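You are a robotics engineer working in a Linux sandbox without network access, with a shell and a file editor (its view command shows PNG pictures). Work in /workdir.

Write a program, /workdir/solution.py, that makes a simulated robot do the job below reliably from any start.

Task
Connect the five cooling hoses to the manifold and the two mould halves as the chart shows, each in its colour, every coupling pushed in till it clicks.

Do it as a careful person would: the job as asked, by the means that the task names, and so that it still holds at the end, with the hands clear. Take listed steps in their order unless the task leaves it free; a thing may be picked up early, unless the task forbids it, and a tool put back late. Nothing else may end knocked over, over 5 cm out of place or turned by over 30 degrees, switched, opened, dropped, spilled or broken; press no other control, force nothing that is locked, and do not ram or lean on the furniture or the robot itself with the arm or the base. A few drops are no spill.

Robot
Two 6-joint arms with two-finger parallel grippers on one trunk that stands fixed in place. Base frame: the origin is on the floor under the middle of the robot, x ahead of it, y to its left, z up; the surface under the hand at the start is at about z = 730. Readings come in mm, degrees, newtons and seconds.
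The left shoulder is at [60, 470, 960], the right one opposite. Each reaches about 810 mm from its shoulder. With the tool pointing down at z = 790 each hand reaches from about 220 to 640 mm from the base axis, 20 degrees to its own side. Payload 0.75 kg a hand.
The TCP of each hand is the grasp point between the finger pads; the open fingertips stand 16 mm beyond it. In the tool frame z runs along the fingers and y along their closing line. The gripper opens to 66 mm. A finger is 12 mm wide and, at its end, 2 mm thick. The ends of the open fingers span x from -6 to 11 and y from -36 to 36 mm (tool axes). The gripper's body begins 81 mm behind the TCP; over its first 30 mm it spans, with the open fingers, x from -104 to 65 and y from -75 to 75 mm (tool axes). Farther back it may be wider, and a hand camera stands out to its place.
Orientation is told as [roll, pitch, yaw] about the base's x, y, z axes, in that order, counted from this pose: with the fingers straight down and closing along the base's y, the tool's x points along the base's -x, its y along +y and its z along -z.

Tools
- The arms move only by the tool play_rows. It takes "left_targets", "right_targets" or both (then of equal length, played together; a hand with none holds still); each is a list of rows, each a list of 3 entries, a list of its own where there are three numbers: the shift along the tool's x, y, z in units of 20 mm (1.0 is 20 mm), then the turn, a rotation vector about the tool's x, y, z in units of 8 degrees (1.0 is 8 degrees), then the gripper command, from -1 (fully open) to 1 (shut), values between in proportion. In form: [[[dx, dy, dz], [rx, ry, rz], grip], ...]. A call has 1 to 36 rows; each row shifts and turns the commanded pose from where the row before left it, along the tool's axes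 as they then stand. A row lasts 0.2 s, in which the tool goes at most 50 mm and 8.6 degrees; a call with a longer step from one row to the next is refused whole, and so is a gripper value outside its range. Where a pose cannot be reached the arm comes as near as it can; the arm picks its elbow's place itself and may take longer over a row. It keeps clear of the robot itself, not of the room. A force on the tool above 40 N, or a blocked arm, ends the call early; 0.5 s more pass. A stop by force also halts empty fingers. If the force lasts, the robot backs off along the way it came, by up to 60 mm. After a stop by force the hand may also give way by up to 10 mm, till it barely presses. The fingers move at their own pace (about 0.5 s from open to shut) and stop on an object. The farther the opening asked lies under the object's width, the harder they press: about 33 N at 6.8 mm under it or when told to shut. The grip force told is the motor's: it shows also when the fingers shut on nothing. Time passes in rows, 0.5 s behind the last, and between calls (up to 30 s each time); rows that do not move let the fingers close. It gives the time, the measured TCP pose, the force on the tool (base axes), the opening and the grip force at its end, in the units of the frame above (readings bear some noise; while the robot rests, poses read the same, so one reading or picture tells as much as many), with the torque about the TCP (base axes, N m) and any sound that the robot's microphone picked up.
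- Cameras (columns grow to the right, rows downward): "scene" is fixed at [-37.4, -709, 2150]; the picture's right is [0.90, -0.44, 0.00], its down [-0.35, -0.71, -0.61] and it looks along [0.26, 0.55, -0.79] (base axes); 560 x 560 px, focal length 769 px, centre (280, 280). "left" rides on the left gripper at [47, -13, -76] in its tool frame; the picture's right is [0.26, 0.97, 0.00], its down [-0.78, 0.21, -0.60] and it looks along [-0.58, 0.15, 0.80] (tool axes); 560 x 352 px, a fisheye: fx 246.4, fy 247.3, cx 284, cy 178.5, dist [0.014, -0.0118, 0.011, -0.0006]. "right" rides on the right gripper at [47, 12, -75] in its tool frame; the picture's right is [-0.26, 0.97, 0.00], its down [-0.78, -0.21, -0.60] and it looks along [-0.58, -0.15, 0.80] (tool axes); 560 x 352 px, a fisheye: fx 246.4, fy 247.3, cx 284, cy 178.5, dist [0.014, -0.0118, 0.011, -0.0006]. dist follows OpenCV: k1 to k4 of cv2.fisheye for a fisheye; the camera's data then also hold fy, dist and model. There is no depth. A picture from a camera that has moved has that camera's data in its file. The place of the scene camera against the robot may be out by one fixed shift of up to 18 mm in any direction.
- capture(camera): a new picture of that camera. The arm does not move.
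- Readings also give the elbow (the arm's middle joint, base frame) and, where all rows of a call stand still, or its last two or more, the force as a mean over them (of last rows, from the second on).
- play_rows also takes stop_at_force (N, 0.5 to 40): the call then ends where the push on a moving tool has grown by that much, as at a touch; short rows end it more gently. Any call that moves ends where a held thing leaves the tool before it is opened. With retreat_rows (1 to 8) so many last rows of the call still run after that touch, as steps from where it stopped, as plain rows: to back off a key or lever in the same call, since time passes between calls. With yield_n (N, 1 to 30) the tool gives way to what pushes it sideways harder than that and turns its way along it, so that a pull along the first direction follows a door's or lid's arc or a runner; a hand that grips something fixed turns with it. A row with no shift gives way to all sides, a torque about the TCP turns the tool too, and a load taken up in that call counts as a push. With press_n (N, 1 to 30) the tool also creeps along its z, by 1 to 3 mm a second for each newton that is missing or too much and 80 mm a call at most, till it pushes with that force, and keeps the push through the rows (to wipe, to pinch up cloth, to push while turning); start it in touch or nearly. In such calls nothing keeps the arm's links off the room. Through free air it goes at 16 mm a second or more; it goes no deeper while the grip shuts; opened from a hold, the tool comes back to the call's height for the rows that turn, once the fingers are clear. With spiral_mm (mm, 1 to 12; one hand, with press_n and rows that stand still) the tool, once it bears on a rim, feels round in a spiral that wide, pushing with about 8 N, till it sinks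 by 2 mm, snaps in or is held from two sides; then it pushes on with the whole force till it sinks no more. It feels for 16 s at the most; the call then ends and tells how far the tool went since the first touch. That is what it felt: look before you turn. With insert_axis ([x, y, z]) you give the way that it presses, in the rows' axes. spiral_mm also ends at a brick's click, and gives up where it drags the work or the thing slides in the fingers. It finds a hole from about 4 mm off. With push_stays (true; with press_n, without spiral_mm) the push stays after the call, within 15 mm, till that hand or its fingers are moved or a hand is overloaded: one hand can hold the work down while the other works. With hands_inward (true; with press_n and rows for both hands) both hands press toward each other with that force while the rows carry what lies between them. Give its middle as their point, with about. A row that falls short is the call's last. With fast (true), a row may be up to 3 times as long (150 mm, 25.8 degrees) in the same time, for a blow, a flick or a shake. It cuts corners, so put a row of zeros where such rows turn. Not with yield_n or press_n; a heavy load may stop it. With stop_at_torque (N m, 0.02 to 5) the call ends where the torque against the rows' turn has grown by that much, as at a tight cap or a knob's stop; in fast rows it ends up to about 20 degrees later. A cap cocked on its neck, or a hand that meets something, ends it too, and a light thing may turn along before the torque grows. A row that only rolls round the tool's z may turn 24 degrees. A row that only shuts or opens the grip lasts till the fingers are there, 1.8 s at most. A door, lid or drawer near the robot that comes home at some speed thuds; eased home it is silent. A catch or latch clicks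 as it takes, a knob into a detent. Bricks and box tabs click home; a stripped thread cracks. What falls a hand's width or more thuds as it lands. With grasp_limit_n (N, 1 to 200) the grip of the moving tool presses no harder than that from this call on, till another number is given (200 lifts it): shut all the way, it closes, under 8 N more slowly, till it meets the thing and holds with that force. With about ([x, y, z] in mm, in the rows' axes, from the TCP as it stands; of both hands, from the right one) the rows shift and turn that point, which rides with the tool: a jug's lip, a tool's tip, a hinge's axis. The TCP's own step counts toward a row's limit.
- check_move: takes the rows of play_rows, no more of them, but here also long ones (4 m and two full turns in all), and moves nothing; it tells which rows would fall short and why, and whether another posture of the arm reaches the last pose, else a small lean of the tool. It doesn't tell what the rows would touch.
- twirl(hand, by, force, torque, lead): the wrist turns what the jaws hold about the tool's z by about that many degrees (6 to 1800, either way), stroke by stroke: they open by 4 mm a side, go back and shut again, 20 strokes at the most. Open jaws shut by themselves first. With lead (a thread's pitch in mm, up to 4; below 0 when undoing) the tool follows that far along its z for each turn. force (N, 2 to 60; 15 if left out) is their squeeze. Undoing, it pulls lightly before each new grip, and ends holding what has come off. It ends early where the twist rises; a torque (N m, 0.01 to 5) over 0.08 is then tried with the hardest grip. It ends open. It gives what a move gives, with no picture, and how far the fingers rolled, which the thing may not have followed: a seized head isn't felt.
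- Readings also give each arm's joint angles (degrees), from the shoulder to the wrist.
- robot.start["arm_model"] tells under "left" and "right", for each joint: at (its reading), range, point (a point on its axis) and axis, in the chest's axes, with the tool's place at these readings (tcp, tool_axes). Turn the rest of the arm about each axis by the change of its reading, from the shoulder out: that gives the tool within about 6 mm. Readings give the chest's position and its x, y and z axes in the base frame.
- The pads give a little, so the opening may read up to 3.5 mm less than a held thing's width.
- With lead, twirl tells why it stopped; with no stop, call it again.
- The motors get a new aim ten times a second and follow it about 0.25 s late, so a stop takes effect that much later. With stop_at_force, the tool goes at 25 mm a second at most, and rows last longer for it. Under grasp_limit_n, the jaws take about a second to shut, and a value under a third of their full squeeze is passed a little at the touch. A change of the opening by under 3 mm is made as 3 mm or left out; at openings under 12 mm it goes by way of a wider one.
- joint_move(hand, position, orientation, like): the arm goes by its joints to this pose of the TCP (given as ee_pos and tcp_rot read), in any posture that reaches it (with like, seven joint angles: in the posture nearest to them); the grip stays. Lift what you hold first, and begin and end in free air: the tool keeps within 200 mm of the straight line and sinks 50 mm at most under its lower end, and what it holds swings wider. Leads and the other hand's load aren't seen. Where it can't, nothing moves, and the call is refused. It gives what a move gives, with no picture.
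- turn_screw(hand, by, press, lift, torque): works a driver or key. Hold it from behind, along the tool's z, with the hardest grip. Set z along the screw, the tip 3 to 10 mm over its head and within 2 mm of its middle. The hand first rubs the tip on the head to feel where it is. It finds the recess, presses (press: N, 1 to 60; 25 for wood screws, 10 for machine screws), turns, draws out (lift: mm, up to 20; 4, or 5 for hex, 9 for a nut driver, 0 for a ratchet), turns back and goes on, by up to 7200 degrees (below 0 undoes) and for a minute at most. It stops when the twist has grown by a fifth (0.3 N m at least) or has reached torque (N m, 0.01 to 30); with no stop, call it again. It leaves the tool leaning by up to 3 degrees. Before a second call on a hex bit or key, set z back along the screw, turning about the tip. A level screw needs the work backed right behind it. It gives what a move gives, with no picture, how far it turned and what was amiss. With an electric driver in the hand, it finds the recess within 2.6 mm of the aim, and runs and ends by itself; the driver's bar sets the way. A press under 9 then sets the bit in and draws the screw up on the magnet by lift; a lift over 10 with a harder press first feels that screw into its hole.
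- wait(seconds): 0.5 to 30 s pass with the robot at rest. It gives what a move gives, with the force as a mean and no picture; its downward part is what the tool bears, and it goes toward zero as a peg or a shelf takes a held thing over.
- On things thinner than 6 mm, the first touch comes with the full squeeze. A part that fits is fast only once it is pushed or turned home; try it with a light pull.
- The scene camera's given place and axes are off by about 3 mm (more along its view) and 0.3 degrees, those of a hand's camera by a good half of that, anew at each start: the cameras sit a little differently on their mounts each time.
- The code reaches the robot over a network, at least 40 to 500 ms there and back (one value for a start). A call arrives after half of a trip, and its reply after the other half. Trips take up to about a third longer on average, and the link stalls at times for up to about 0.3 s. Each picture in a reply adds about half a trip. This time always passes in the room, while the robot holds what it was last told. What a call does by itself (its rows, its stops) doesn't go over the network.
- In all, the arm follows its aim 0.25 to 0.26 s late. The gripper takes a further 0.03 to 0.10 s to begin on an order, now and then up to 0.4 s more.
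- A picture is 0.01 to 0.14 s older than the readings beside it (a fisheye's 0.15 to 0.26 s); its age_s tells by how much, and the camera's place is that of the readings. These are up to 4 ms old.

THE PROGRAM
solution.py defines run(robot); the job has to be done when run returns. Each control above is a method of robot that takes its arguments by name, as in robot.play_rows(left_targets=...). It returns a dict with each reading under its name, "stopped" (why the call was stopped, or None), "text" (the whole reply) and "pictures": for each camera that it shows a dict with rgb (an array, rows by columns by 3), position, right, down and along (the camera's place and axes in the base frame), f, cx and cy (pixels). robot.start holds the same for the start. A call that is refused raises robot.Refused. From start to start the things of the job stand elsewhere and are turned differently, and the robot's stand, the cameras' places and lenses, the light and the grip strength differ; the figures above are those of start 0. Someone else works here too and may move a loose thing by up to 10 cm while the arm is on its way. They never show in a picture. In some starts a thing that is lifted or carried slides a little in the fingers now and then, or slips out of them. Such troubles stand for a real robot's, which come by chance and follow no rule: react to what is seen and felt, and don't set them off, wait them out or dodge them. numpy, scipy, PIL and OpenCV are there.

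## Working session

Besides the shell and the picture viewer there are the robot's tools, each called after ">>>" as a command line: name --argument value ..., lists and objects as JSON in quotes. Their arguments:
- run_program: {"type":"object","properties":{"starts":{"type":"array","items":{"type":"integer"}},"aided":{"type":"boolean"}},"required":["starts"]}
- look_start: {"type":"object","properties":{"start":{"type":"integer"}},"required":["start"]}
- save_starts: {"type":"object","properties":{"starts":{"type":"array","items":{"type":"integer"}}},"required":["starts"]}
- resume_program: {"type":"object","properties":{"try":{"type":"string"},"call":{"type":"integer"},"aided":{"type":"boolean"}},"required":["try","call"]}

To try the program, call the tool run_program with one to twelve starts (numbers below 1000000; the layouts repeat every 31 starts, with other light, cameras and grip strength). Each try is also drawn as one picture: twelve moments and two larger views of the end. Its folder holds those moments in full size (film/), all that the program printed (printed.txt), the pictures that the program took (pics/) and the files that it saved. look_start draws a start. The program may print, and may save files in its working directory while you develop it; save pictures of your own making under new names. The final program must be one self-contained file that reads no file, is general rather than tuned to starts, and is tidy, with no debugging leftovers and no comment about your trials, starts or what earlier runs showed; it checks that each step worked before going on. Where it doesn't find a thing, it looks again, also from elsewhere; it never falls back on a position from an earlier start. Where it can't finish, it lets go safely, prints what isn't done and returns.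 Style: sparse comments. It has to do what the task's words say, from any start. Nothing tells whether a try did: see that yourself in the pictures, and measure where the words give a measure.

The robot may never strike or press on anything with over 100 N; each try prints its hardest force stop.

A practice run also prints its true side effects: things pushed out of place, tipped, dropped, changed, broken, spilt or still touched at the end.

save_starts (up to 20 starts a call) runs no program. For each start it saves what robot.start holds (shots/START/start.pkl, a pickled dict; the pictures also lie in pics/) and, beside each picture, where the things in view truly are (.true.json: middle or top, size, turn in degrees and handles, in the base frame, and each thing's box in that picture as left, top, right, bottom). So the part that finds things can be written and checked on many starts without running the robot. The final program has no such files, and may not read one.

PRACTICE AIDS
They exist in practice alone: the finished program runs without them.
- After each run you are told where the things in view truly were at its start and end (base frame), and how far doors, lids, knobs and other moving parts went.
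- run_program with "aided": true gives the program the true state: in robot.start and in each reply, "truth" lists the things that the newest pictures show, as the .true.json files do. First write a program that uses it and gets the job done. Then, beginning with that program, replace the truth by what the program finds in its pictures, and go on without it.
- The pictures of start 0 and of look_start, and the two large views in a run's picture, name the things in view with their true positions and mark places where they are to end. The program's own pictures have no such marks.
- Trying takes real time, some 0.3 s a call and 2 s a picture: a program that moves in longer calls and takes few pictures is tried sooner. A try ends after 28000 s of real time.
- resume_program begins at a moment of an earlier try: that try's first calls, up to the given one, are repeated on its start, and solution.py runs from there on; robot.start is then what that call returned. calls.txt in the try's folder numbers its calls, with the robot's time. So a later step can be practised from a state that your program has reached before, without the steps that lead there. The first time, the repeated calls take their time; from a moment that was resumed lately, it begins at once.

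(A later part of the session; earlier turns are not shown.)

```bash
cd /workdir && cat src/z_e4.py src/z_e3.py; cat res.py dev.py ed.py st.py sh.sh tops.py; ls runs; cat runs/018*/out.txt | head -120
```

```text
def mkplug(rig, arm, socket, colour, centre, pitch=20):
    P = Plugging.__new__(Plugging); P.rig, P.arm, P.socket = rig, arm, socket
    P.way = [plugging_pose(arm, socket, pitch)[0]]
    P.held = P.taken = Coupling(colour, np.array(centre, float), np.array([-np.cos(np.radians(pitch)), 0, np.sin(np.radians(pitch))]))
    P.tip_error = np.zeros(3)
    return P
def tru(P):
    o = P.rig.robot.capture(camera=P.arm.side)
    cs = [t for t in o['truth'] if t['name'] == P.held.colour + ' hose coupling']
    c = max(cs, key=lambda t: t['centre'][0] + 3 * t['centre'][2])
    h = min((np.array(p) for t in o['truth'] if t['name'] == P.held.colour + ' hose' for p in t['corners']), key=lambda p: norm(p - c['centre']))
    return 'TRUE %s tilt %s rear %s' % (np.array(c['centre']), c['tilt'], h - c['centre'])

def run(robot):
    job = begin(robot); rig = job.rig; arm = rig.arms[0]
    try:
        P = mkplug(rig, arm, 'B', 'red', (-3.6, .4, 15.6))
        for v, forces in enumerate(((4, 6, 8, 10), (4, 6, 8, 10), (4, 6, 8, 10, 12, 14, 16, 18, 20, 22, 24, 26))):
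            for t in ((-9, 0, 2), (-5, 0, 1)): rig.move(arm, P.pose_for(*t))
            pr('before', v, P.tip(), arm.force, tru(P))
            rig.move(arm, P.pose_for(3, 0, -2), pace=2, free=False)
            pr('touch', P.tip(), arm.force, tru(P))
            for f in forces:
                p = P.pose_for(P.tip()[0], 0, -3)
                if v == 0: rig.move(arm, moved(p, AHEAD), free=False, force=f * AHEAD)
                else: rig.move(arm, *[moved(p, (1 + n / 6, y, z)) for n, (y, z) in enumerate(((0, 1.5), (0, -1.5), (0, 0), (1.5, 0), (-1.5, 0), (0, 0)))], free=False, force=f * AHEAD)
                pr('V', f, P.tip(), arm.force, tru(P))
                if rig.clicked: break
            if rig.clicked: break
            p = arm.pose()
            rig.move(arm, p, free=False); pr('relax', P.tip(), tru(P))
            rig.move(arm, moved(p, -24 * AHEAD), pace=4); pr('back', P.tip())
            rig.move(arm, P.pose_for(-16, 0, -6), pace=4); P.look()
        rig.move(arm, arm.pose(), free=False); pr('relax', P.tip(), tru(P))
    except Exception: pr(traceback.format_exc())
    finally: save()
def mkplug(rig, arm, socket, colour, centre, pitch=20):
    P = Plugging.__new__(Plugging); P.rig, P.arm, P.socket = rig, arm, socket
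    P.way = [plugging_pose(arm, socket, pitch)[0]]
    P.held = P.taken = Coupling(colour, np.array(centre, float), np.array([-np.cos(np.radians(pitch)), 0, np.sin(np.radians(pitch))]))
    P.tip_error = np.zeros(3)
    return P
def tru(P):
    o = P.rig.robot.capture(camera=P.arm.side)
    cs = [t for t in o['truth'] if t['name'] == P.held.colour + ' hose coupling']
    c = max(cs, key=lambda t: t['centre'][0] + 3 * t['centre'][2])
    h = min((np.array(p) for t in o['truth'] if t['name'] == P.held.colour + ' hose' for p in t['corners']), key=lambda p: norm(p - c['centre']))
    return 'TRUE %s tilt %s rear %s' % (np.array(c['centre']), c['tilt'], h - c['centre'])
def run(robot):
    job = begin(robot); rig = job.rig; arm = rig.arms[0]
    try:
        P = mkplug(rig, arm, 'B', 'red', (-3.6, .4, 15.6))
        pr('cal', rig.calibration.x[:4], tru(P))
        for across, press in (((0, 0), 10), ((0, 4), 10), ((0, -4), 10), ((4, 0), 10), ((-3, 3), 14), ((0, 0), 20), ((0, 0), 25)):
            for d in (-10, -6, -5): rig.move(arm, P.pose_for(d, *across))
            pr('before', across, P.tip(), arm.force, tru(P))
            t0 = STATE['reply']['clock']
            r = rig.robot.play_rows(left_targets=arm.still(5), press_n=press, spiral_mm=6, insert_axis=(AHEAD @ tool_frame(arm.pose())[1]).tolist())
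            arm.read(r)
            pr('after', press, P.tip(), arm.force, 'dt %.1f' % (r['clock'] - t0), tru(P)); pr(r['text'][:700])
            if r.get('heard'): break
            r = rig.robot.wait(seconds=1); arm.read(r); pr('wait', P.tip(), arm.force)
            arm.reset_aim()
            rig.move(arm, P.pose_for(-14, 0, 0), pace=4); pr('back', P.tip())
            rig.move(arm, P.pose_for(-16, 0, -6), pace=4); P.look()
    except Exception: pr(traceback.format_exc())
    finally: save()
# usage: res.py run call experiment.py  -> solution.py that restores the rig's state at that call
exec(open('dev.py').read())
import base64,os,zlib
run,call,exp=sys.argv[1],int(sys.argv[2]),sys.argv[3]
L=load(run); st=L[0][2]
base=L[0][3].get('base',0); i=call-base
m=L[i][3]
if 'cal' in m: c=m['cal']
else:
    cal,V=views(run,i+1); c={k:getattr(cal,k) for k in ('x','P','found','seen_at','sightings')}
    for h in SIDES: m['arms'][h].update(camera=[v for v in V if v.side==h][-1].mount[0],grip=-1. if L[i][2][h+'_gripper_width']>60 else 1. if L[i][2][h+'_finger_force']>20 else 1-L[i][2][h+'_gripper_width']/33)
last=[e[2] for e in L[:i+1] if e[0]!='capture'][-1]
start={**{k:v for k,v in last.items() if k not in('pictures','truth')},'arm_model':st['arm_model'],'chest position':st['chest position']}
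S=dict(start=start,cal=c,arms=m['arms'],base=call,job=m.get('job'))
open('/tmp/exp.py','w').write('RESUME = pickle.loads(__import__("zlib").decompress(__import__("base64").b64decode(%r)))\n'%base64.b64encode(zlib.compress(pickle.dumps(S)))+open(exp).read())
os.system('sh mk.sh /tmp/exp.py')
import glob,pickle,sys,time
for f in sorted(glob.glob('/workdir/src/[a-w]_*.py')): exec(compile(open(f).read(),f,'exec'))
from mont import mont
np.set_printoptions(linewidth=200,suppress=True,precision=1)
def told(o,h): return np.array(o[h+'_ee_pos']),Rotation.from_euler('xyz',o[h+'_tcp_rot'],degrees=True).as_matrix()@TOOL_DOWN
def old_views(run):
    L=pickle.load(open(run+'/log.pkl','rb')); st=L[0][2]
    K={h:Chain(st['arm_model'][h],np.array(st['chest position'])) for h in SIDES}; cal=Calibration(K); out=[]
    for e in L:
        n,k,o=e[:3]
        if n!='capture': last=o; continue
        h=k['camera']
        if h=='scene': continue
        q=K[h].ik(*told(last,h),np.radians(np.array(last[h+'_joint angles'])[JOINTS]))
        v=View(o['pictures'][h],told(last,h),last[h+'_gripper_width']); v.rgb=o['pictures'][h]['rgb']; v.side=h; v.q=q; v.truth=o.get('truth')
        v.before=cal.place(v,h,q).project(cal.RINGS)
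        v.seen=cal.observe(v,h,q); out.append(v)
    return cal,out
def overlay(v):
    im=v.rgb[...,::-1].copy(); cs,_=cv2.findContours(v.free.astype(np.uint8),cv2.RETR_LIST,cv2.CHAIN_APPROX_NONE); cv2.drawContours(im,cs,-1,(0,255,0),1)
    for m,s,p in v.rings(): cv2.circle(im,tuple(np.int32(m+.5)),int(s/2+3),dict(grey=(255,255,255),red=(0,0,255),blue=(255,0,0))[p],1)
    for n,u in zip(SOCKETS,v.project(Calibration.RINGS)): cv2.circle(im,tuple(np.int32(u+.5)),1,(0,255,0) if n in v.seen else (255,0,255),-1)
    return im
def mapim(v):
    return np.clip(v.maps@np.array([[0,0,255],[255,60,0],[0,255,255]],np.float32),0,255).astype(np.uint8)
def load(run):
    L=pickle.load(open((run if '/' in run else 'runs/'+run)+'/log.pkl','rb'))
    for n,k,o,m in L:
        if n=='capture':
            for d in o['pictures'].values(): d['rgb']=cv2.imdecode(d['rgb'],1)
    return L
def views(run,upto=10**9):
    L=load(run); st=L[0][2]
    cal=Calibration({h:Chain(st['arm_model'][h],np.array(st['chest position'])) for h in SIDES}); arms={h:Arm(h,cal,st) for h in SIDES}; out=[]
    base=L[0][3].get('base',0)
    if L[0][3].get('cal'): vars(cal).update(L[0][3]['cal'])
    for i,(n,k,o,m) in enumerate(L[:upto]):
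        if n!='capture':
            for a in arms.values(): a.read(o)
            continue
        a=arms[k['camera']]; d=o['pictures'][a.side]
        v=View(d,a.told,a.opening); v.rgb=d['rgb']; v.side=a.side; v.q=a.q; v.truth=o.get('truth'); v.call=i+base; v.meta=m; v.tag=m['tag']; v.lean=m['arms'][a.side]['lean']
        v.before=cal.place(v,a.side,a.q).project(cal.RINGS); v.plugged=m.get('job',{}).get('plugged',set()); v.sockets=v.seen=cal.observe(v,a.side,a.q,v.plugged); out.append(v)
    return cal,out
def topview(sv,hoses=(),k=3):
    g=np.moveaxis(np.maximum(sv.grid[...,0],.0),0,-1)
    im=np.clip(g@np.array([[0,0,255],[255,60,0],[0,255,255]],np.float32),0,255).astype(np.uint8)
    im=cv2.resize(im[::-1,::-1],None,fx=k,fy=k)
    px=lambda p: np.int32((np.array(sv.SHAPE[:2])-.5-(p[...,:2]-sv.LOW[:2])/3)*k)[...,::-1]
    for h in hoses:
        col=dict(red=(180,180,255),blue=(255,220,150),yellow=(255,255,255))[h.colour]
        cv2.polylines(im,[px(h.line)],False,col,1)
        for a in h.ends: cv2.arrowedLine(im,tuple(px(a.at(-24))),tuple(px(a.at(24))),(255,0,255),1)
    return im
def pr(*a): print(*a)
def sub(f,a,b):
    f='/workdir/src/'+f; s=open(f).read(); assert s.count(a)==1,(f,a,s.count(a)); open(f,'w').write(s.replace(a,b))
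def between(f,a,b,new):
    f='/workdir/src/'+f; s=open(f).read(); i=s.index(a); j=s.index(b,i) if b else len(s); open(f,'w').write(s[:i]+new+s[j:])
import re,sys,glob
for r in sys.argv[1:]:
    print('==',r); cur=''
    for l in open('runs/%s/out.txt'%r):
        w=l.split()
        if len(w)<2: continue
        nums=lambda s:[float(x) for x in re.findall(r'-?\d+\.?\d*',s)]
        if w[1]=='PLUG':
            if cur: print(cur)
            cur='%s %s %s %s:'%(w[0],w[2][0],w[3],w[4][0])
        elif w[1]=='touch': n=nums(l)[1:]; cur+=' |T(%.0f,%.0f,%.0f)'%tuple(n[:3])
        elif w[1]=='push': n=nums(l)[1:]; cur+=' %d:%.1f'%(n[0],n[1])
        elif w[1]=='ferrule': cur+=' F%.0f'%float(w[2])
        elif 'snap' in l: cur+=' SNAP'
        elif w[1]=='SETBACK' and cur: cur+=' !'+' '.join(w[-20:])[-130:].split(';')[0][-28:]; print(cur) if '|T' in cur else 0; cur=''
    print(cur)
# sh.sh run from to
awk -v a=$2 -v b=$3 '$1>=a && $1<=b' runs/$1/out.txt | grep -vE "^[0-9]+ +(option|red|blue|yellow|seated|survey)" | sed 's/; the commanded.*//;s/  */ /g;s/\[ /[/g' | cut -c1-190
import sys,cv2
from mont import mont
r=sys.argv[1]; ks=[int(a) for a in sys.argv[2:]]
mont([cv2.resize(cv2.imread('runs/%s/top%02d.png'%(r,k)),None,fx=.55,fy=.55,interpolation=cv2.INTER_AREA) for k in ks],3,'v/a.png',ks)
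003_start1
004_start3
004_start4
004_start7
005_start1
006_start1
007_start1
008_start1
009_start4
010_start1
011_start0
011_start22
011_start7
012_start22
012_start7
013_start1
013_start7
014_start1
015_start0
015_start15
015_start22
015_start7
016_start7
017_start7
018_start7
43 before 0 [-5.1  0.2  3.3] [-4.7  2.1  2.6] TRUE [478. 328. 780.] tilt 92 rear [-24.   0.  -1.]
45 touch [ 2.4  0.3 -3. ] [-9.3  2.9  4.3] TRUE [486. 327. 774.] tilt 91 rear [-24.   0.   0.]
47 V 4 [ 3.3  0.4 -2.8] [-8.   1.2  3.9] TRUE [487. 328. 774.] tilt 91 rear [-24.   0.   0.]
49 V 6 [ 4.1  0.5 -2.9] [-10.5   1.9   5. ] TRUE [487. 328. 774.] tilt 92 rear [-24.   0.   0.]
51 V 8 [ 7.   0.4 -3.1] [-12.    2.1  -0.3] TRUE [490. 328. 774.] tilt 92 rear [-24.   0.   0.]
53 V 10 [ 8.5  0.4 -3. ] [-18.5   2.8   1.9] TRUE [492. 328. 774.] tilt 92 rear [-24.   0.   0.]
55 relax [ 8.5  0.8 -3.2] TRUE [492. 328. 774.] tilt 92 rear [-24.   0.  -1.]
56 back [-11.5   2.2  -3.4]
58 held [-3.2  0.7 15.5] from [-3.6  0.4 15.6] ang [ 0.  19.8] m 1.05 ['B', '2', '3'] now [-16.   -0.9  -5. ] TRUE [-9.4 -0.  -0.7] tilt 93
61 before 1 [-3.6  0.2  2.4] [-5.4  3.   2.1] TRUE [479. 327. 779.] tilt 93 rear [-24.   0.  -1.]
63 touch [ 2.4  0.7 -2.4] [-6.7  2.2  1.2] TRUE [485. 328. 774.] tilt 92 rear [-24.   0.  -1.]
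65 V 4 [ 2.9  0.5 -2.3] [-2.1 -1.3 -2.1] TRUE [486. 328. 774.] tilt 92 rear [-24.   0.   0.]
67 V 6 [ 3.3  0.5 -2.4] [-5.2 -0.8 -4.9] TRUE [486. 328. 774.] tilt 92 rear [-24.   0.   0.]
69 V 8 [ 4.3  0.7 -2.2] [-7.7  0.3 -4.1] TRUE [487. 328. 775.] tilt 91 rear [-24.   0.  -1.]
71 V 10 [ 7.4  0.5 -0.7] [-7.2 -0.7 -6. ] TRUE [490. 328. 775.] tilt 89 rear [-24.   0.   1.]
73 relax [ 7.1  0.8 -0.5] TRUE [490. 328. 775.] tilt 89 rear [-24.   0.   1.]
74 back [-15.1   1.   -0.7]
76 held [-3.5  0.5 15.6] from [-3.6  0.4 15.6] ang [ 0.1 19.9] m 1.06 ['B', '2', '3'] now [-15.6  -1.   -3.6] TRUE [-8.8  0.2 -1.3] tilt 89
79 before 2 [-5.   0.1  1.8] [-5.4  1.4  1.1] TRUE [478. 327. 778.] tilt 89 rear [-24.   0.   0.]
81 touch [ 2.2  0.6 -1.8] [-8.6  2.8  4.6] TRUE [485. 328. 775.] tilt 89 rear [-24.   0.   0.]
83 V 4 [ 3.7  0.8 -1.4] [-2.1 -0.6 -1.5] TRUE [486. 328. 775.] tilt 90 rear [-23.   0.   0.]
85 V 6 [ 5.2  0.9 -1.6] [-6.9  0.4 -2.9] TRUE [488. 328. 775.] tilt 90 rear [-24.   0.   0.]
87 V 8 [ 8.2  0.7 -1.4] [-4.6 -1.3 -3.5] TRUE [491. 328. 775.] tilt 90 rear [-24.   0.   0.]
89 V 10 [ 9.2  0.8 -1.5] [-10.2   0.7  -0.6] TRUE [492. 328. 775.] tilt 90 rear [-24.   1.   0.]
91 V 12 [ 9.8  0.5 -1.5] [-11.3  -0.3  -1. ] TRUE [492. 328. 775.] tilt 90 rear [-24.   0.   0.]
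93 V 14 [10.3  0.5 -1.5] [-13.6   1.2  -3. ] TRUE [493. 328. 775.] tilt 90 rear [-24.   0.   0.]
95 V 16 [10.8  0.2 -1.9] [-19.5   1.9  -1.5] TRUE [493. 328. 775.] tilt 90 rear [-24.   1.   0.]
96    ** None snap
97 V 18 [14.8  0.5 -0.4] [-14.8   0.4  -5.4] TRUE [497. 328. 776.] tilt 88 rear [-24.   1.   0.]
99 relax [14.5  1.  -0. ] TRUE [497. 328. 776.] tilt 88 rear [-24.   1.   0.]
```

```bash
cd /workdir && cat t4.py t5.py t9.py; cat runs/015_start0/out.txt | head -230
```

```text
exec(open('dev.py').read())
def tag(n): return ''
def show(j): pass
class Done(Exception): pass
def pick(rig,g): raise Done
def mkjob(run,tg,k=0):
    cal,V=views(run); L=load(run); st=L[0][2]
    class R: start=st
    job=Job(R); vars(job.rig.calibration).update({k:v for k,v in vars(cal).items() if k!='chains'})
    S=[v.mind_blocks() for v in V if v.tag==tg]; job.plugged|=S[0].plugged if hasattr(S[0],'plugged') else set()
    job.survey=Survey(S); job.hoses=[h for c in COLOURS for h in job.survey.hoses(c,job.plugged,[])]
    for h in job.hoses: pr('  ', h.colour, h.sure, *['%s %.0f m%.2f' % (e.socket or e.centre, yaw_of(e.axis), e.match) for e in h.ends], h.line[-1] if len(h.ends) < 2 else '')
    return job
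if __name__=='__main__':
  ims=[]
  for a in sys.argv[1:]:
    job=mkjob(*a.split(':')); t=time.time()
    try: print(job.step())
    except Done: pass
    print('time',time.time()-t); ims.append(topview(job.survey,job.hoses))
  mont(ims,1,'v/a.png')
exec(open('dev.py').read())
import re
def rawlog(run): return pickle.load(open('runs/'+run+'/log.pkl','rb'))
def view_at(L,i):
    """View of log entry i, placed with the calibration that the run had after it."""
    st=L[0][2]; cal=Calibration({h:Chain(st['arm_model'][h],np.array(st['chest position'])) for h in SIDES})
    vars(cal).update(L[min(i+1,len(L)-1)][3]['cal'])
    j=i
    while L[j][0]=='capture': j-=1
    side=L[i][1]['camera']; a=Arm(side,cal,L[j][2]); d=dict(L[i][2]['pictures'][side]); d['rgb']=cv2.imdecode(d['rgb'],1)
    v=View(d,a.told,a.opening); v.rgb=d['rgb']; v.side=side; v.truth=L[i][2].get('truth'); v.cal=cal; v.arm=a
    return cal.place(v,side,a.q).mind_blocks()
if __name__=='__main__':
  D=[]
  for run in sys.argv[1:]:
    L=rawlog(run); base=L[0][3]['base']; colour='red'; socket='B'
    for l in open('runs/%s/out.txt'%run):
        w=l.split()
        if len(w)>2 and w[1]=='PLUG': colour,socket=w[2],w[3]
        if len(w)>2 and w[1]=='held':
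            n=[float(x) for x in re.findall(r'-?\d+\.?\d*',l)]; i=int(w[0])-base
            j=i
            while L[j][0]=='capture': j-=1
            D.append(dict(run=run,call=int(w[0]),colour=colour,socket=socket,taken=np.array(n[4:7]),pitch=round(n[8]),L=[(L[0][0],L[0][1],{k:v for k,v in L[0][2].items() if k!='pictures'},L[0][3]),L[j],L[i],(0,0,0,L[min(i+1,len(L)-1)][3])]))
    print(run,len(D))
  pickle.dump(D,open('/tmp/held.pkl','wb'))
exec(open('t5.py').read().split("if __name__")[0])
from scipy.optimize import least_squares
class F2(CouplingFit):
    def _misses(self, centre, axis, blur):
        shown = self._draw(centre, axis, blur)[0]
        drawn = np.c_[shown[1] + shown[4], shown[0] + shown[2] + shown[3]] @ self.mix
        return ((drawn - self.seen) * np.sqrt(self.weight)[:, None]).ravel()
    def match(s,c,a): return 1
fits=[]
for run in ('015_start7','015_start22','015_start0','015_start15'):
    L=rawlog(run); colour=None; n=0
    ls=open('runs/%s/out.txt'%run).readlines()
    for l,nx in zip(ls,ls[1:]):
        w=l.split()
        if len(w)>2 and w[1]=='PLUG': colour=w[2]
        if len(w)>2 and w[1]=='SHIFT': colour=None
        if colour and len(w)>2 and w[1]=='hover' and w[2]!='hose' and 'down' in nx and 'tilt 90' in l and n<9:
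            x=[float(x) for x in re.findall(r'-?\d+\.?\d*',l)]; v=view_at(L,int(w[0])); n+=1
            if x[3]>10: continue
            g=Coupling(colour,np.array(x[1:4]),heading(x[7])); fits.append((run,F2([v],g,blur=.6,margin=4)))
def parts(p): return ((p[0],24,p[1],1),(p[2],p[0],p[3],0),(p[4],p[2],p[5],1),(p[6],p[4],p[7],1),(-60,p[6],p[8],0))
p=np.array([12,4,-12,8,-16,6.7,-24,5.5,4.])
for it in range(4):
    F2.PARTS=parts(p); S=[f.solve([3,3,1],[5,.1]) for r,f in fits]
    def res(p):
        F2.PARTS=parts(p); return np.concatenate([f._misses(s.centre,s.axis,f.blur) for (r,f),s in zip(fits,S) if s.colour!='yellow'])
    o=least_squares(res,p,diff_step=.02,max_nfev=8); p=o.x; print(np.round(p,2).tolist(),o.cost)
for pp in (p,np.array([12,4,-12,8,-16,6.7,-24,5.5,4.]),np.array([12,4,-12,8,-16,5.5,-24,5.5,4.])):
    F2.PARTS=parts(pp); out={}
    for r,f in fits: out.setdefault((r[4:],f.guess.colour),[]).append(rise_of(f.solve([3,3,.3],[5,10]).axis))
    print(pp); [print('  ',k,np.array(v)) for k,v in out.items()]
28 survey 1 {'red': [33, 60, 68], 'blue': [12, 50, 51], 'yellow': [19, 43, 58]} cpu 11
28    red True [ -80.6 -377.1   11. ] -86 m1.06 [ 71.2 -90.8 118.1]
28    red True [-144.2 -334.    10.5] -98 m1.06 [-33.8 114.9   9.9] 66 m0.96 
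28    blue True [-192.9  -18.3   10.1] 89 m1.06 [-198.2 -483.6   11.4] -91 m1.06 
28    blue True [-222.3 -373.    11.1] -91 m1.04 [-217.1   92.    10.3] 89 m1.02 
28    yellow True [-156.3  -62.6   10.3] 115 m1.06 [ -37.4 -333.6   10.5] -66 m1.06 
28 SHIFT red 1 left False [ -29.2 -129.8    9.    44.4   22.   -13. ] 22.0 by [-177.9 -224.1   85.    44.4   20.     0. ] to [-180.  -205.    30.    74.4   20.     0. ] cpu 12
31 hover hose [ 1.  -1.1 -0. ] 0.85
33 hover hose [-0.  0.  0.] 0.83
37 down [-2.8 -1.3 -1.6  0.4 -0.3  0.3] [-5.5  3.9  1.9]
38 down [-6.  -2.4  2.2  0.1 -0.2  0.6] [-12.9   5.5  11.1]
39 shut 6.0 [-2.2 -3.7 -0.8 -0.4 -0.2  0.1] [-5.7  2.9  5.3]
57 survey 2 {'red': [20, 59, 59], 'blue': [5, 47, 49], 'yellow': [15, 55, 55]} cpu 27
57    red True [-146.6 -334.    10.2] -98 m1.06 [-36.5 115.8  10.2] 68 m0.90 
57    red True [-70.3 -32.2  11.2] 52 m1.06 [-174.1 -460.2   11.4] -82 m1.06 
57    blue True [-195.3  -15.9   10.8] 83 m1.06 [-199.4 -481.1   11.2] -89 m1.03 
57    blue True [-221.2 -372.7   10.5] -90 m1.04 [-217.   92.   10.] 89 m1.00 
57    yellow True [-166.2 -420.7   10.5] -73 m1.07 [-191.4 -130.6   10.9] 80 m1.06 
57   option red [('3', ('left', 1.2)), ('B', ('left', 2.1))] covers 2.0 cost 7.6 [334.1 304.5]
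57   option red [('4', ('left', 12.3)), ('F', ('right', 3.4))] covers 2.5 cost 10.3 [240.4 459.3]
57   option blue [('2', ('left', 3.9)), ('C', ('right', 4.5))] covers 1.0 cost 7.9 [335.3 381. ]
57   option blue [('1', None), ('A', ('left', 1.2))] covers 2.2 cost 14.1 [308.1 414.5]
57   option yellow [('E', None), ('D', ('left', 4.9))] covers 0.0 cost 7.9 [361.1 177. ]
57 PLUG red 3 left [-146.2 -330.9    7.7  -97.5   19.9    0. ] 30.0 cpu 29
60 hover [-148.1 -335.3    8.1] [-1.5 -1.3 -2.1] -98 0 m 1.06 TRUE [-2.6  0.2  0.3] tilt 90
62 hover [-146.8 -336.4    8.2] [ 1.3 -1.2  0.1] -98 0 m 1.06 TRUE [-3.7  1.1  0.5] tilt 90
67 down [0.6 0.6 0.4 0.1 0.1 0.1] [-4.9  6.8  3.2]
68 down [0.7 0.7 1.8 0.1 0.  0.1] [-5.   6.   3.4]
69 shut 14.4 [-0.4 -1.4 -0.4 -0.  -0.1  0.3] [-4.8  6.1  3.3]
72 held [-3.3  0.5 14.9] from [-3.8 -0.  14.8] ang [-0.7 20. ] m 0.85 ['C', '3', 'D'] now [-23.2   0.9  -3.8] TRUE [-4.5 -0.1  2.2] tilt 89
74 held [-3.2  0.6 14.9] from [-3.8 -0.  14.8] ang [-0.8 20. ] m 0.94 ['C', '3', 'D', 'A'] now [-16.2  -0.8  -6.9] TRUE [-4.6 -0.3  2.6] tilt 90
76 near [-5.8 -0.7  0.8]
77 near [-4.3 -0.1  0.3]
78 touch [ 2.1 -0.6 -1.5] [-6.4  5.1  1.2]
79 push 4 [ 2.5 -0.2 -1.5] [-2.6 -0.9 -3.7]
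80 push 9 [ 2.9 -0.1 -1.6] [-5.9 -1.7 -6.2]
81 push 14 [ 5.8 -0.2 -0.2] [-6.8 -4.3 -6. ]
82 push 19 [ 8.8 -0.3  1.3] [-22.4   7.3  -1. ]
83 push 23 [10.3 -0.7  1.1] [-28.    8.5   0.8]
84 push 26 [12.3 -0.7  0.8] [-33.6  10.4   1. ]
87 in socket [-19.1   1.2  -0. ] m 0.24 TRUE [-1.7 -0.3 -1.3] tilt 93
92 ferrule 6.0 [-2.2 -0.5  1.6  0.3 -0.3  0. ]
93 push 8 [-14.8  -1.4   2.2] [-10.1   3.6   2.3]
94 push 16 [-14.1  -1.5   2.7] [-16.5   2.1   2.4]
95 push 22 [-11.2  -2.8   4.8] [-24.2   5.7   2.2]
96 push 26 [-9.9 -3.7  5.9] [-34.5   8.9   3.3]
99 in socket [-17.8   0.4   0. ] m 0.28 TRUE [-1.1 -0.4 -1.4] tilt 92
104 ferrule 6.2 [ 0.2 -0.8  0.9 -0.9  0.2  0.5]
105 push 8 [-11.   -0.3   1.2] [-12.6   4.1   3.9]
106 push 16 [-9.7 -0.8  1.9] [-18.7   4.3   3.2]
107 push 22 [-8.8 -1.3  2.4] [-24.4   5.5   2.1]
108 push 26 [-8.  -1.9  2.2] [-30.7   7.4   3.4]
109 push 30 [-7.4 -2.1  2.9] [-34.4   7.2   2.4]
112 in socket [-19.9  -0.1  -0. ] m 0.29 TRUE [ 0.1  0.1 -1.4] tilt 93
117 ferrule 6.0 [-0.5  0.3  0.4  0.1  0.  -0. ]
118 push 8 [-14.    0.2   0.7] [-13.9   4.3   0.2]
119 push 16 [-13.   -0.5   1.8] [-15.6   0.8   1.2]
120 push 22 [-11.4  -0.1   2.8] [-18.8  -1.    0.5]
121    ** None snap
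121 push 26 [-4.9 -0.6  7.6] [-27.5   6.5  -1.6]
123 pull [-2.  -0.1 -0.8  0.3 -0.3  0.1] [ 7.6 -2.8 -4. ]
138 survey 3 {'red': [28, 63, 67], 'blue': [17, 59, 61], 'yellow': [10, 55, 55]} cpu 47
138    red True 3 0 m1.00 [-40.8 112.8  10.2] 60 m0.96 
138    red True [-94.5 -19.9  11.2] 54 m1.06 [-180.2 -461.1   11.3] -86 m1.06 
138    blue True [-195.   -15.9   10.2] 83 m1.06 [-199.1 -481.2   11.4] -89 m1.06 
138    blue True [-221.  -372.8   10.5] -90 m1.05 [-216.5   92.    10. ] 89 m1.03 
138    yellow True [-165.9 -420.4    9.7] -72 m1.07 [-191.1 -130.6   10.6] 80 m1.06 
138    seated 3 [-13.5   1.2   3. ] 0.40
138   option red [('B', ('left', 1.5))] covers 1.7 cost 6.8 [334.8 193.8]
138 PLUG red B left [-42.3 109.8   8.7  59.6  17.7  -7. ] 30.0 cpu 47
141 hover [-36.9 114.9   6.8] [ 3.9  2.1 -3.4] 59 0 m 1.06 TRUE [-4.2 -1.   1.9] tilt 90
143 hover [-35.9 116.2   6.1] [ 1.   1.3 -0.7] 59 0 m 1.06 TRUE [-5.2 -2.3  2.5] tilt 90
146 down [-1.5  0.1 -0.3 -0.1  0.   0.4] [-5.3  0.5  3. ]
147 down [-1.6 -1.1  2.4 -0.   0.   0.3] [-11.2  -2.   12.7]
148 shut 14.4 [ 1.7  0.8 -0.5 -0.2 -0.   0.1] [-5.9  0.3  5.9]
151 held [-4.7  0.4 18.3] from [-3.8 -0.  18.3] ang [-0.7 19.9] m 1.06 ['B', '2'] now [-24.4  -0.5  -4.1] TRUE [-5.3 -0.9  3.7] tilt 90
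153 held [-4.6  0.6 18.3] from [-3.8 -0.  18.3] ang [-0.  19.9] m 1.06 ['B', '2'] now [-17.2  -1.2  -8.1] TRUE [-5.5 -0.5  3.9] tilt 90
155 near [-6.2 -0.   1.1]
156 near [-3.6 -0.3  0.7]
157 near [-3.5 -1.7 -0. ]
158 touch [1.6 0.2 0. ] [-4.3  0.5  0.9]
159 push 4 [3.3 0.  1. ] [-7.8  2.7  2.6]
160 push 9 [3.5 0.1 0.8] [-15.3   3.3   1.9]
161 push 14 [ 3.7 -0.1  0.5] [-20.1   3.7   3.8]
164 held [-4.2  1.  18.3] from [-3.8 -0.  18.3] ang [-0.2 19.8] m 1.00 ['B', '2'] now [-24.6   0.3  -2. ] TRUE [-5.7 -0.7  3.6] tilt 91
166 held [-4.4  0.6 18.3] from [-3.8 -0.  18.3] ang [-0.  19.8] m 1.05 ['B', '2'] now [-18.9  -0.3  -7.9] TRUE [-5.4 -1.   4.3] tilt 90
168 near [-3.4 -1.6  2. ]
169 near [-7.3  1.1 -1.3]
170 near [-3.5 -0.  -0.9]
171 touch [ 1.7  0.4 -1.5] [-5.5  1.8  2. ]
172 push 4 [ 1.8  0.4 -1.6] [-3.7  0.2 -7.1]
173 push 9 [ 2.1  0.4 -1.4] [-7.  -0.2 -5.2]
174 push 14 [4.5 0.1 0.2] [-8.9  0.8 -7.5]
175 push 19 [ 8.1 -0.   2.3] [-20.9   2.9  -2. ]
176 push 23 [ 9.2 -0.1  1.7] [-29.9   5.8   2.9]
177 push 26 [ 9.4 -0.3  1.6] [-31.1   3.1   2.5]
180 in socket [-20.9   0.4  -0.1] m 1.06 TRUE [ 1.1 -0.5 -2.3] tilt 95
185 ferrule 0.0 [ 0.8 -2.2  1.7 -0.2  0.2  0.2]
186 push 8 [-7.4 -0.2  3.4] [-5.2  0.4  0.7]
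187 push 16 [-6.  -0.4  3.7] [-23.5   2.4   5.3]
188 push 22 [-5.7 -0.8  3.2] [-29.1   4.    5.8]
189 push 26 [-5.  -2.4  3.7] [-31.1   1.4   4.9]
190    ** stopped in row 2 (left hand): the force on the tool passed its limit at 40 N (the readings are from after the stop); the commanded pose is now the measured one None
190 SETBACK stopped in row 2 (left hand): the force on the tool passed its limit at 40 N (the readings are from after the stop); the commanded pose is now the measured one
208 survey 4 {'red': [54, 93, 94], 'blue': [29, 66, 68], 'yellow': [16, 56, 56]} cpu 67
208    red True 3 0 m1.00 [-39.3 -47.2  40.4]
208    red True [-112.2   -0.4   10.2] 67 m1.06 [-187.8 -453.1   12.6] -87 m1.06 
208    blue True [-206.4  -16.9   11.3] 83 m1.06 [-200.1 -481.9   11.4] -89 m1.06 
208    blue True [-222.6 -372.8   11.3] -91 m1.05 [-219.3   92.1   10. ] 87 m0.98 
208    yellow True [-172.4 -426.8   10.5] -77 m1.06 [-219.5 -135.9   14.3] 93 m1.06 
208    seated 3 [-13.7   2.6   3.1] 0.46
208   option red [] covers 1.0 cost 11.8 [190.9 193.8]
208 SHIFT red 1 left False [-59.2 -48.6  38.4   5.2   0.    0. ] 22.0 by [-98.9 -49.9  85.    5.2   0.    0. ] to [-105.   -55.    30.     5.2    0.     0. ] cpu 67
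211 hover hose [-0.  0.  0.] 0.87
213 hover hose [-0.  0.  0.] 0.86
217 down [ 1.2 -2.1  1.   0.2 -0.1 -0.4] [ 0.6 -1.6  1.3]
218 down [ 0.9 -2.   1.2  0.1  0.1 -0.3] [ 0.5 -0.7  1.2]
219 shut 6.0 [ 0.  -0.4 -3.   0.2 -0.2 -0.1] [ 1.3 -0.2  2. ]
237 survey 5 {'red': [20, 59, 59], 'blue': [12, 46, 49], 'yellow': [7, 53, 53]} cpu 85
237    red True 3 0 m1.00 [-153.7   65.8   10.5] 64 m1.06 
237    red True [-128.1    6.8   10.1] 73 m1.06 [-192.6 -451.    11. ] -87 m1.06 
237    blue True [-208.8  -17.3   10.4] 83 m1.06 [-204.6 -482.4   10.4] -89 m1.06 
237    blue True [-219.    91.     9.7] 84 m1.06 [-221.4 -373.    11.4] -89 m0.83 
237    yellow True [-168.8 -426.2   10.3] -76 m1.07 [-225.1 -136.8    8.9] 94 m1.06 
237    seated 3 [-12.8   1.9   1.2] 0.31
237   option red [('B', ('left', 1.1))] covers 0.8 cost 6.1 [322.2 193.8]
237 PLUG red B left [-155.    63.1    7.5   64.    17.8    0. ] 30.0 cpu 86
240 hover [-152.2   67.7    6.7] [ 1.5  1.9 -3.8] 64 -1 m 1.06 TRUE [-3.1  0.1  1.9] tilt 90
242 hover [-151.9   69.1    6.8] [0.3 1.3 0.1] 64 0 m 1.06 TRUE [-3.4 -1.2  1.8] tilt 90
247 down [-1.3  0.  -0.3 -0.3  0.   0.5] [-4.8  0.5  2.7]
248 down [-1.2 -0.1  1.1 -0.3  0.1  0.5] [-7.4 -0.5  8.8]
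249 shut 14.4 [ 0.7  0.1 -1.  -0.3  0.   0.2] [-4.9  0.1  4.9]
252 held [-4.2  0.7 16.3] from [-3.8 -0.  16.3] ang [-0.4 19.9] m 1.06 ['B', '2'] now [-24.2   0.2  -7.3] TRUE [-4.8 -0.2  2.8] tilt 90
254 held [-4.1  0.6 16.3] from [-3.8 -0.  16.3] ang [-0.3 19.9] m 1.06 ['B', '2'] now [-15.9  -0.3  -6.7] TRUE [-5.2 -0.5  3.2] tilt 90
256 near [-6.4 -0.4 -0.1]
257 near [-4.4  0.6  1.7]
258 near [-4.2 -0.4  1.3]
259 touch [ 2.4 -1.2 -2.1] [-6.3  1.   1.1]
260 push 4 [ 2.9  0.1 -1.8] [-6.9 -0.1 -5.4]
261 push 9 [ 4.3  0.3 -0.9] [-10.1   1.5  -3.9]
262 push 14 [6.9 0.4 1.2] [-17.3   1.7  -5.6]
263 push 19 [10.5  0.2  0.6] [-27.4   4.9   4. ]
264 push 23 [11.8  0.1 -1.1] [-33.7   5.5   4.5]
265 push 26 [12.   0.2 -1.1] [-26.6   1.2  -3.1]
268 in socket [-19.7   0.9  -0.1] m 1.05 TRUE [-0.5 -0.9 -1.4] tilt 93
272 ferrule 6.0 [-0.1  0.1  0.3 -0.2 -0.   0.1]
273 push 8 [-11.3   1.2  -0.1] [-11.6   3.    3.6]
274 push 16 [-10.1   0.7   0.5] [-19.9   2.6   5. ]
275 push 22 [-9.   0.8  0.5] [-24.    2.7   3.9]
276 push 26 [-8.3  0.1 -0. ] [-30.6   2.4   3.3]
277 push 30 [-6.6  0.9  0.6] [-33.3   1.9   2.9]
278 push 33 [-4.8 -0.6  2.2] [-37.8   3.8   1.2]
281 in socket [-17.1   0.3  -0.1] m 1.05 TRUE [-1.1 -0.4 -1.5] tilt 92
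284 ferrule 8.4 [-1.1  0.9 -0.1  0.3 -0.3  0. ]
285 push 8 [-10.4   1.8  -1.2] [-8.6  2.2 -0.1]
286 push 16 [-10.1   1.7  -1. ] [-15.9   1.7   0. ]
287    ** None snap
287 push 22 [-5.5  1.6  2.1] [-17.4   1.7  -0.7]
289 pull [-0.2  0.4  0.7  0.3  0.4 -0.2] [15.  -2.9 -4.1]
304 survey 6 {'red': [3, 47, 48], 'blue': [5, 40, 47], 'yellow': [7, 53, 53]} cpu 103
304    red True [-128.4    7.1   10.3] 73 m1.06 [-193.  -451.4   11.4] -87 m0.98 
304    blue True [-214.3  -17.2   10.5] 87 m1.06 [-204.9 -483.    10.9] -89 m1.06 
304    blue True [-219.1   91.1   10. ] 84 m0.97 [-220.9 -373.1   10.6] -91 m0.72 
304    yellow True [-168.1 -426.4    9.9] -75 m1.06 [-225.5 -136.5    9.9] 95 m1.06 
304    seated B [-12.8   0.6   1. ] 0.57 3 [-13.5   2.    1.9] 0.38
304   option red [('4', ('left', 1.4)), ('F', None)] covers 1.9 cost 12.0 [247.5 504.5]
304   option blue [('2', ('left', 9.0)), ('C', ('right', 11.0))] covers 0.0 cost 5.6 [337.1 393.2]
304   option blue [('A', ('left', 1.2)), ('1', None)] covers 1.4 cost 12.2 [414.2 309.6]
304   option yellow [('E', ('right', 2.9)), ('D', None)] covers 0.0 cost 8.1 [373.7 178.1]
304 PLUG yellow E right [-168.9 -422.9    8.8  -75.3   19.8    7. ] 25.0 cpu 104
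307 hover [-167.3 -428.1    9.8] [ 0.8 -1.7 -0.1] -76 -0 m 1.06 TRUE [-4.7  0.9 -1.4] tilt 90
309 hover [-166.7 -428.6    9.2] [ 0.6 -0.5 -0.6] -76 0 m 1.05 TRUE [-5.4  1.3 -0.8] tilt 90
313 down [-0.2  0.7  4.1 -0.2 -0.1 -0. ] [0.1 2.1 1.5]
314 down [-0.6  0.3  3.9 -0.  -0.2 -0.1] [1.2 0.8 1.8]
315 shut 14.4 [ 0.2 -0.8  1.4  0.   0.  -0. ] [-1.8 -2.1  3.1]
318 held [-2.8  0.7 15.1] from [-3.8  0.  15. ] ang [ 0.5 20.1] m 1.06 ['4', 'E'] now [-27.3   3.2  -5.8] TRUE [-2.3  1.7 -1.3] tilt 89
320 held [-3.1  0.9 15.1] from [-3.8  0.  15. ] ang [ 0.4 20. ] m 0.60 ['4', 'E'] now [-15.7   1.4  -6.6] TRUE [-2.3  0.7 -1.3] tilt 90
322 near [-5.3  2.3  2.7]
323 near [-5.  -0.1 -0.1]
324 touch [-0.6  1.8  0.2] [-9.1 -5.2  2.6]
325 push 4 [0.8 1.5 0.1] [ 0.7  5.8 -2.2]
326 push 9 [1.2 1.3 0.6] [-4.8  4.  -3.7]
327 push 14 [1.5 1.2 0.7] [-11.8   0.4  -1.7]
330 held [-3.1  1.  15.1] from [-3.8  0.  15. ] ang [ 0.6 20. ] m 0.79 ['4'] now [-23.   -1.4  -4. ] TRUE [-2.5  0.6 -1.6] tilt 90
332 held [-3.5  0.9 15. ] from [-3.8  0.  15. ] ang [ 0.7 20. ] m 0.54 ['4'] now [-17.5   0.8  -4.4] TRUE [-3.1  1.2 -2.1] tilt 91
334 held [-3.3  0.9 15.1] from [-3.8  0.  15. ] ang [ 0.8 20. ] m 1.02 ['4'] now [-21.2  -0.2  -7.3] TRUE [-2.4  1.2 -1.4] tilt 90
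336 held [-3.3  0.6 15.1] from [-3.8  0.  15. ] ang [ 0.5 20. ] m 1.05 ['4', 'E'] now [-31.1   3.3  -5.4] TRUE [-2.4  1.6 -1.3] tilt 91
338 near [-6.1 -0.2  0.8]
339 near [-4.  -0.6  0.9]
340 near [-4.2  1.2 -1.3]
341 touch [-1.8  2.  -0.8] [-10.6  -8.3   3.5]
342 push 4 [1.  1.2 0.4] [ 1.9  6.4 -2.5]
343 push 9 [1.9 1.  0.5] [-12.5  -5.3  -1. ]
344 push 14 [5.8 1.  1.1] [-15.1  -4.8  -1.8]
345 push 19 [7.4 1.  0.8] [-22.7  -6.9  -0.6]
346 push 23 [7.8 1.1 0.8] [-20.6  -1.4  -0.5]
347    ** None snap
347 push 26 [12.1  0.6  2.6] [-21.1   0.2  -1.9]
349 pull [-0.2 -0.2  0.1  0.   0.1 -0. ] [14.1  6.3 -3.7]
364 survey 7 {'red': [2, 47, 47], 'blue': [6, 49, 50], 'yellow': [14, 49, 53]} cpu 119
364    red True [-128.7    7.2   10.5] 73 m1.06 [-193.2 -451.5   11.1] -88 m1.02 
364    blue True [-205.1 -483.    11.2] -89 m1.06 [-215.1  -17.1   10.5] 90 m1.06 
364    blue True [-223.4 -372.4   10.3] -81 m1.05 [-219.3   91.    10.4] 83 m1.00 
364    yellow True E 0 m1.00 [-223.2 -286.4    9.7] 113 m1.06 
364    seated B [-13.    0.8   1. ] 0.44 3 [-13.7   2.2   2.2] 0.32 E [-11.9   1.    0.8] 0.46
364   option yellow [('D', None)] covers 0.0 cost 6.5 [263.9  58.1]
364 SHIFT yellow 1 right False [-162.6 -390.8   16.8  128.5    4.     0. ] 22.0 by [-136.4 -423.7   85.   128.5   20.     0. ] to [-120.  -430.    30.    98.5   20.     0. ] cpu 128
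367 hover hose [-1.2 -0.9  0. ] 0.91
369 hover hose [-0. -0.  0.] 0.90
371 down [-0.4  1.   0.6 -0.  -0.1  0. ] [-1.4 -1.8  2. ]
372 down [-0.3  0.1 -0.2 -0.  -0.1  0.1] [-2.4 -4.2  1.4]
373 shut 5.0 [ 0.2  1.1 -2.7 -0.1  0.  -0.2] [-2.6 -3.6  1.9]
391 survey 8 {'red': [-1, 45, 45], 'blue': [21, 64, 66], 'yellow': [8, 47, 515]} cpu 140
391    red True [-128.1    5.4   10.4] 72 m1.06 [-192.3 -451.    11.3] -85 m1.06 
391    blue True [-204.5 -483.    11.2] -89 m1.06 [-214.4  -17.4   10.5] 90 m1.02 
391    blue True [-223.3 -372.7   10.3] -83 m1.05 [-219.4   90.6   10.5] 83 m0.98 
391    yellow True E 0 m1.00 [-180.3 -278.3   10.8] 106 m1.06 
391    seated B [-13.1   0.6   1.2] 0.50 3 [-13.8   2.    1.7] 0.44 E [-11.9   0.3   0.3] 0.48
391   option yellow [('D', ('right', 7.7))] covers 0.0 cost 3.1 [238.4  58.1]
391 PLUG yellow D right [-179.1 -281.3    8.6  106.1   16.9   -7. ] 21.0 cpu 141
394 hover [-181.2 -277.6    8. ] [-0.9  0.7 -2.8] 107 -1 m 1.05 TRUE [-2.6  1.7 -0.1] tilt 87
396 hover [-181.5 -276.4    7.2] [-0.3  1.1 -0.8] 107 -1 m 1.03 TRUE [-2.4  0.5  0.8] tilt 87
399 down [-0.9 -0.3  1.9  0.2 -0.2 -0. ] [-5.6 -9.5  1.2]
400 down [-0.4 -0.1  2.7  0.1 -0.2 -0.1] [ -5.3 -10.3   3.5]
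401 shut 14.4 [-0.6  1.9  0.2 -0.   0.2 -0.1] [ -5.2 -10.7   2.5]
404 held [-4.4  0.5 17. ] from [-3.8  0.  17.1] ang [-0.6 20. ] m 0.92 ['D', '4'] now [-25.9   0.   -3.2] TRUE [-4.2  0.4  1. ] tilt 89
406 held [-4.8  0.6 17. ] from [-3.8  0.  17.1] ang [-0.7 20. ] m 0.57 ['4'] now [-14.9  -1.2  -6.2] TRUE [-5.2  0.7  1. ] tilt 89
408 held [-4.5  0.5 17. ] from [-3.8  0.  17.1] ang [-0.6 20. ] m 1.04 ['D', '4'] now [-23.9   1.9 -11.6] TRUE [-5.1  0.   1.5] tilt 89
410 near [-4.6  0.   2.4]
411 near [-5.7  0.7  0.7]
```

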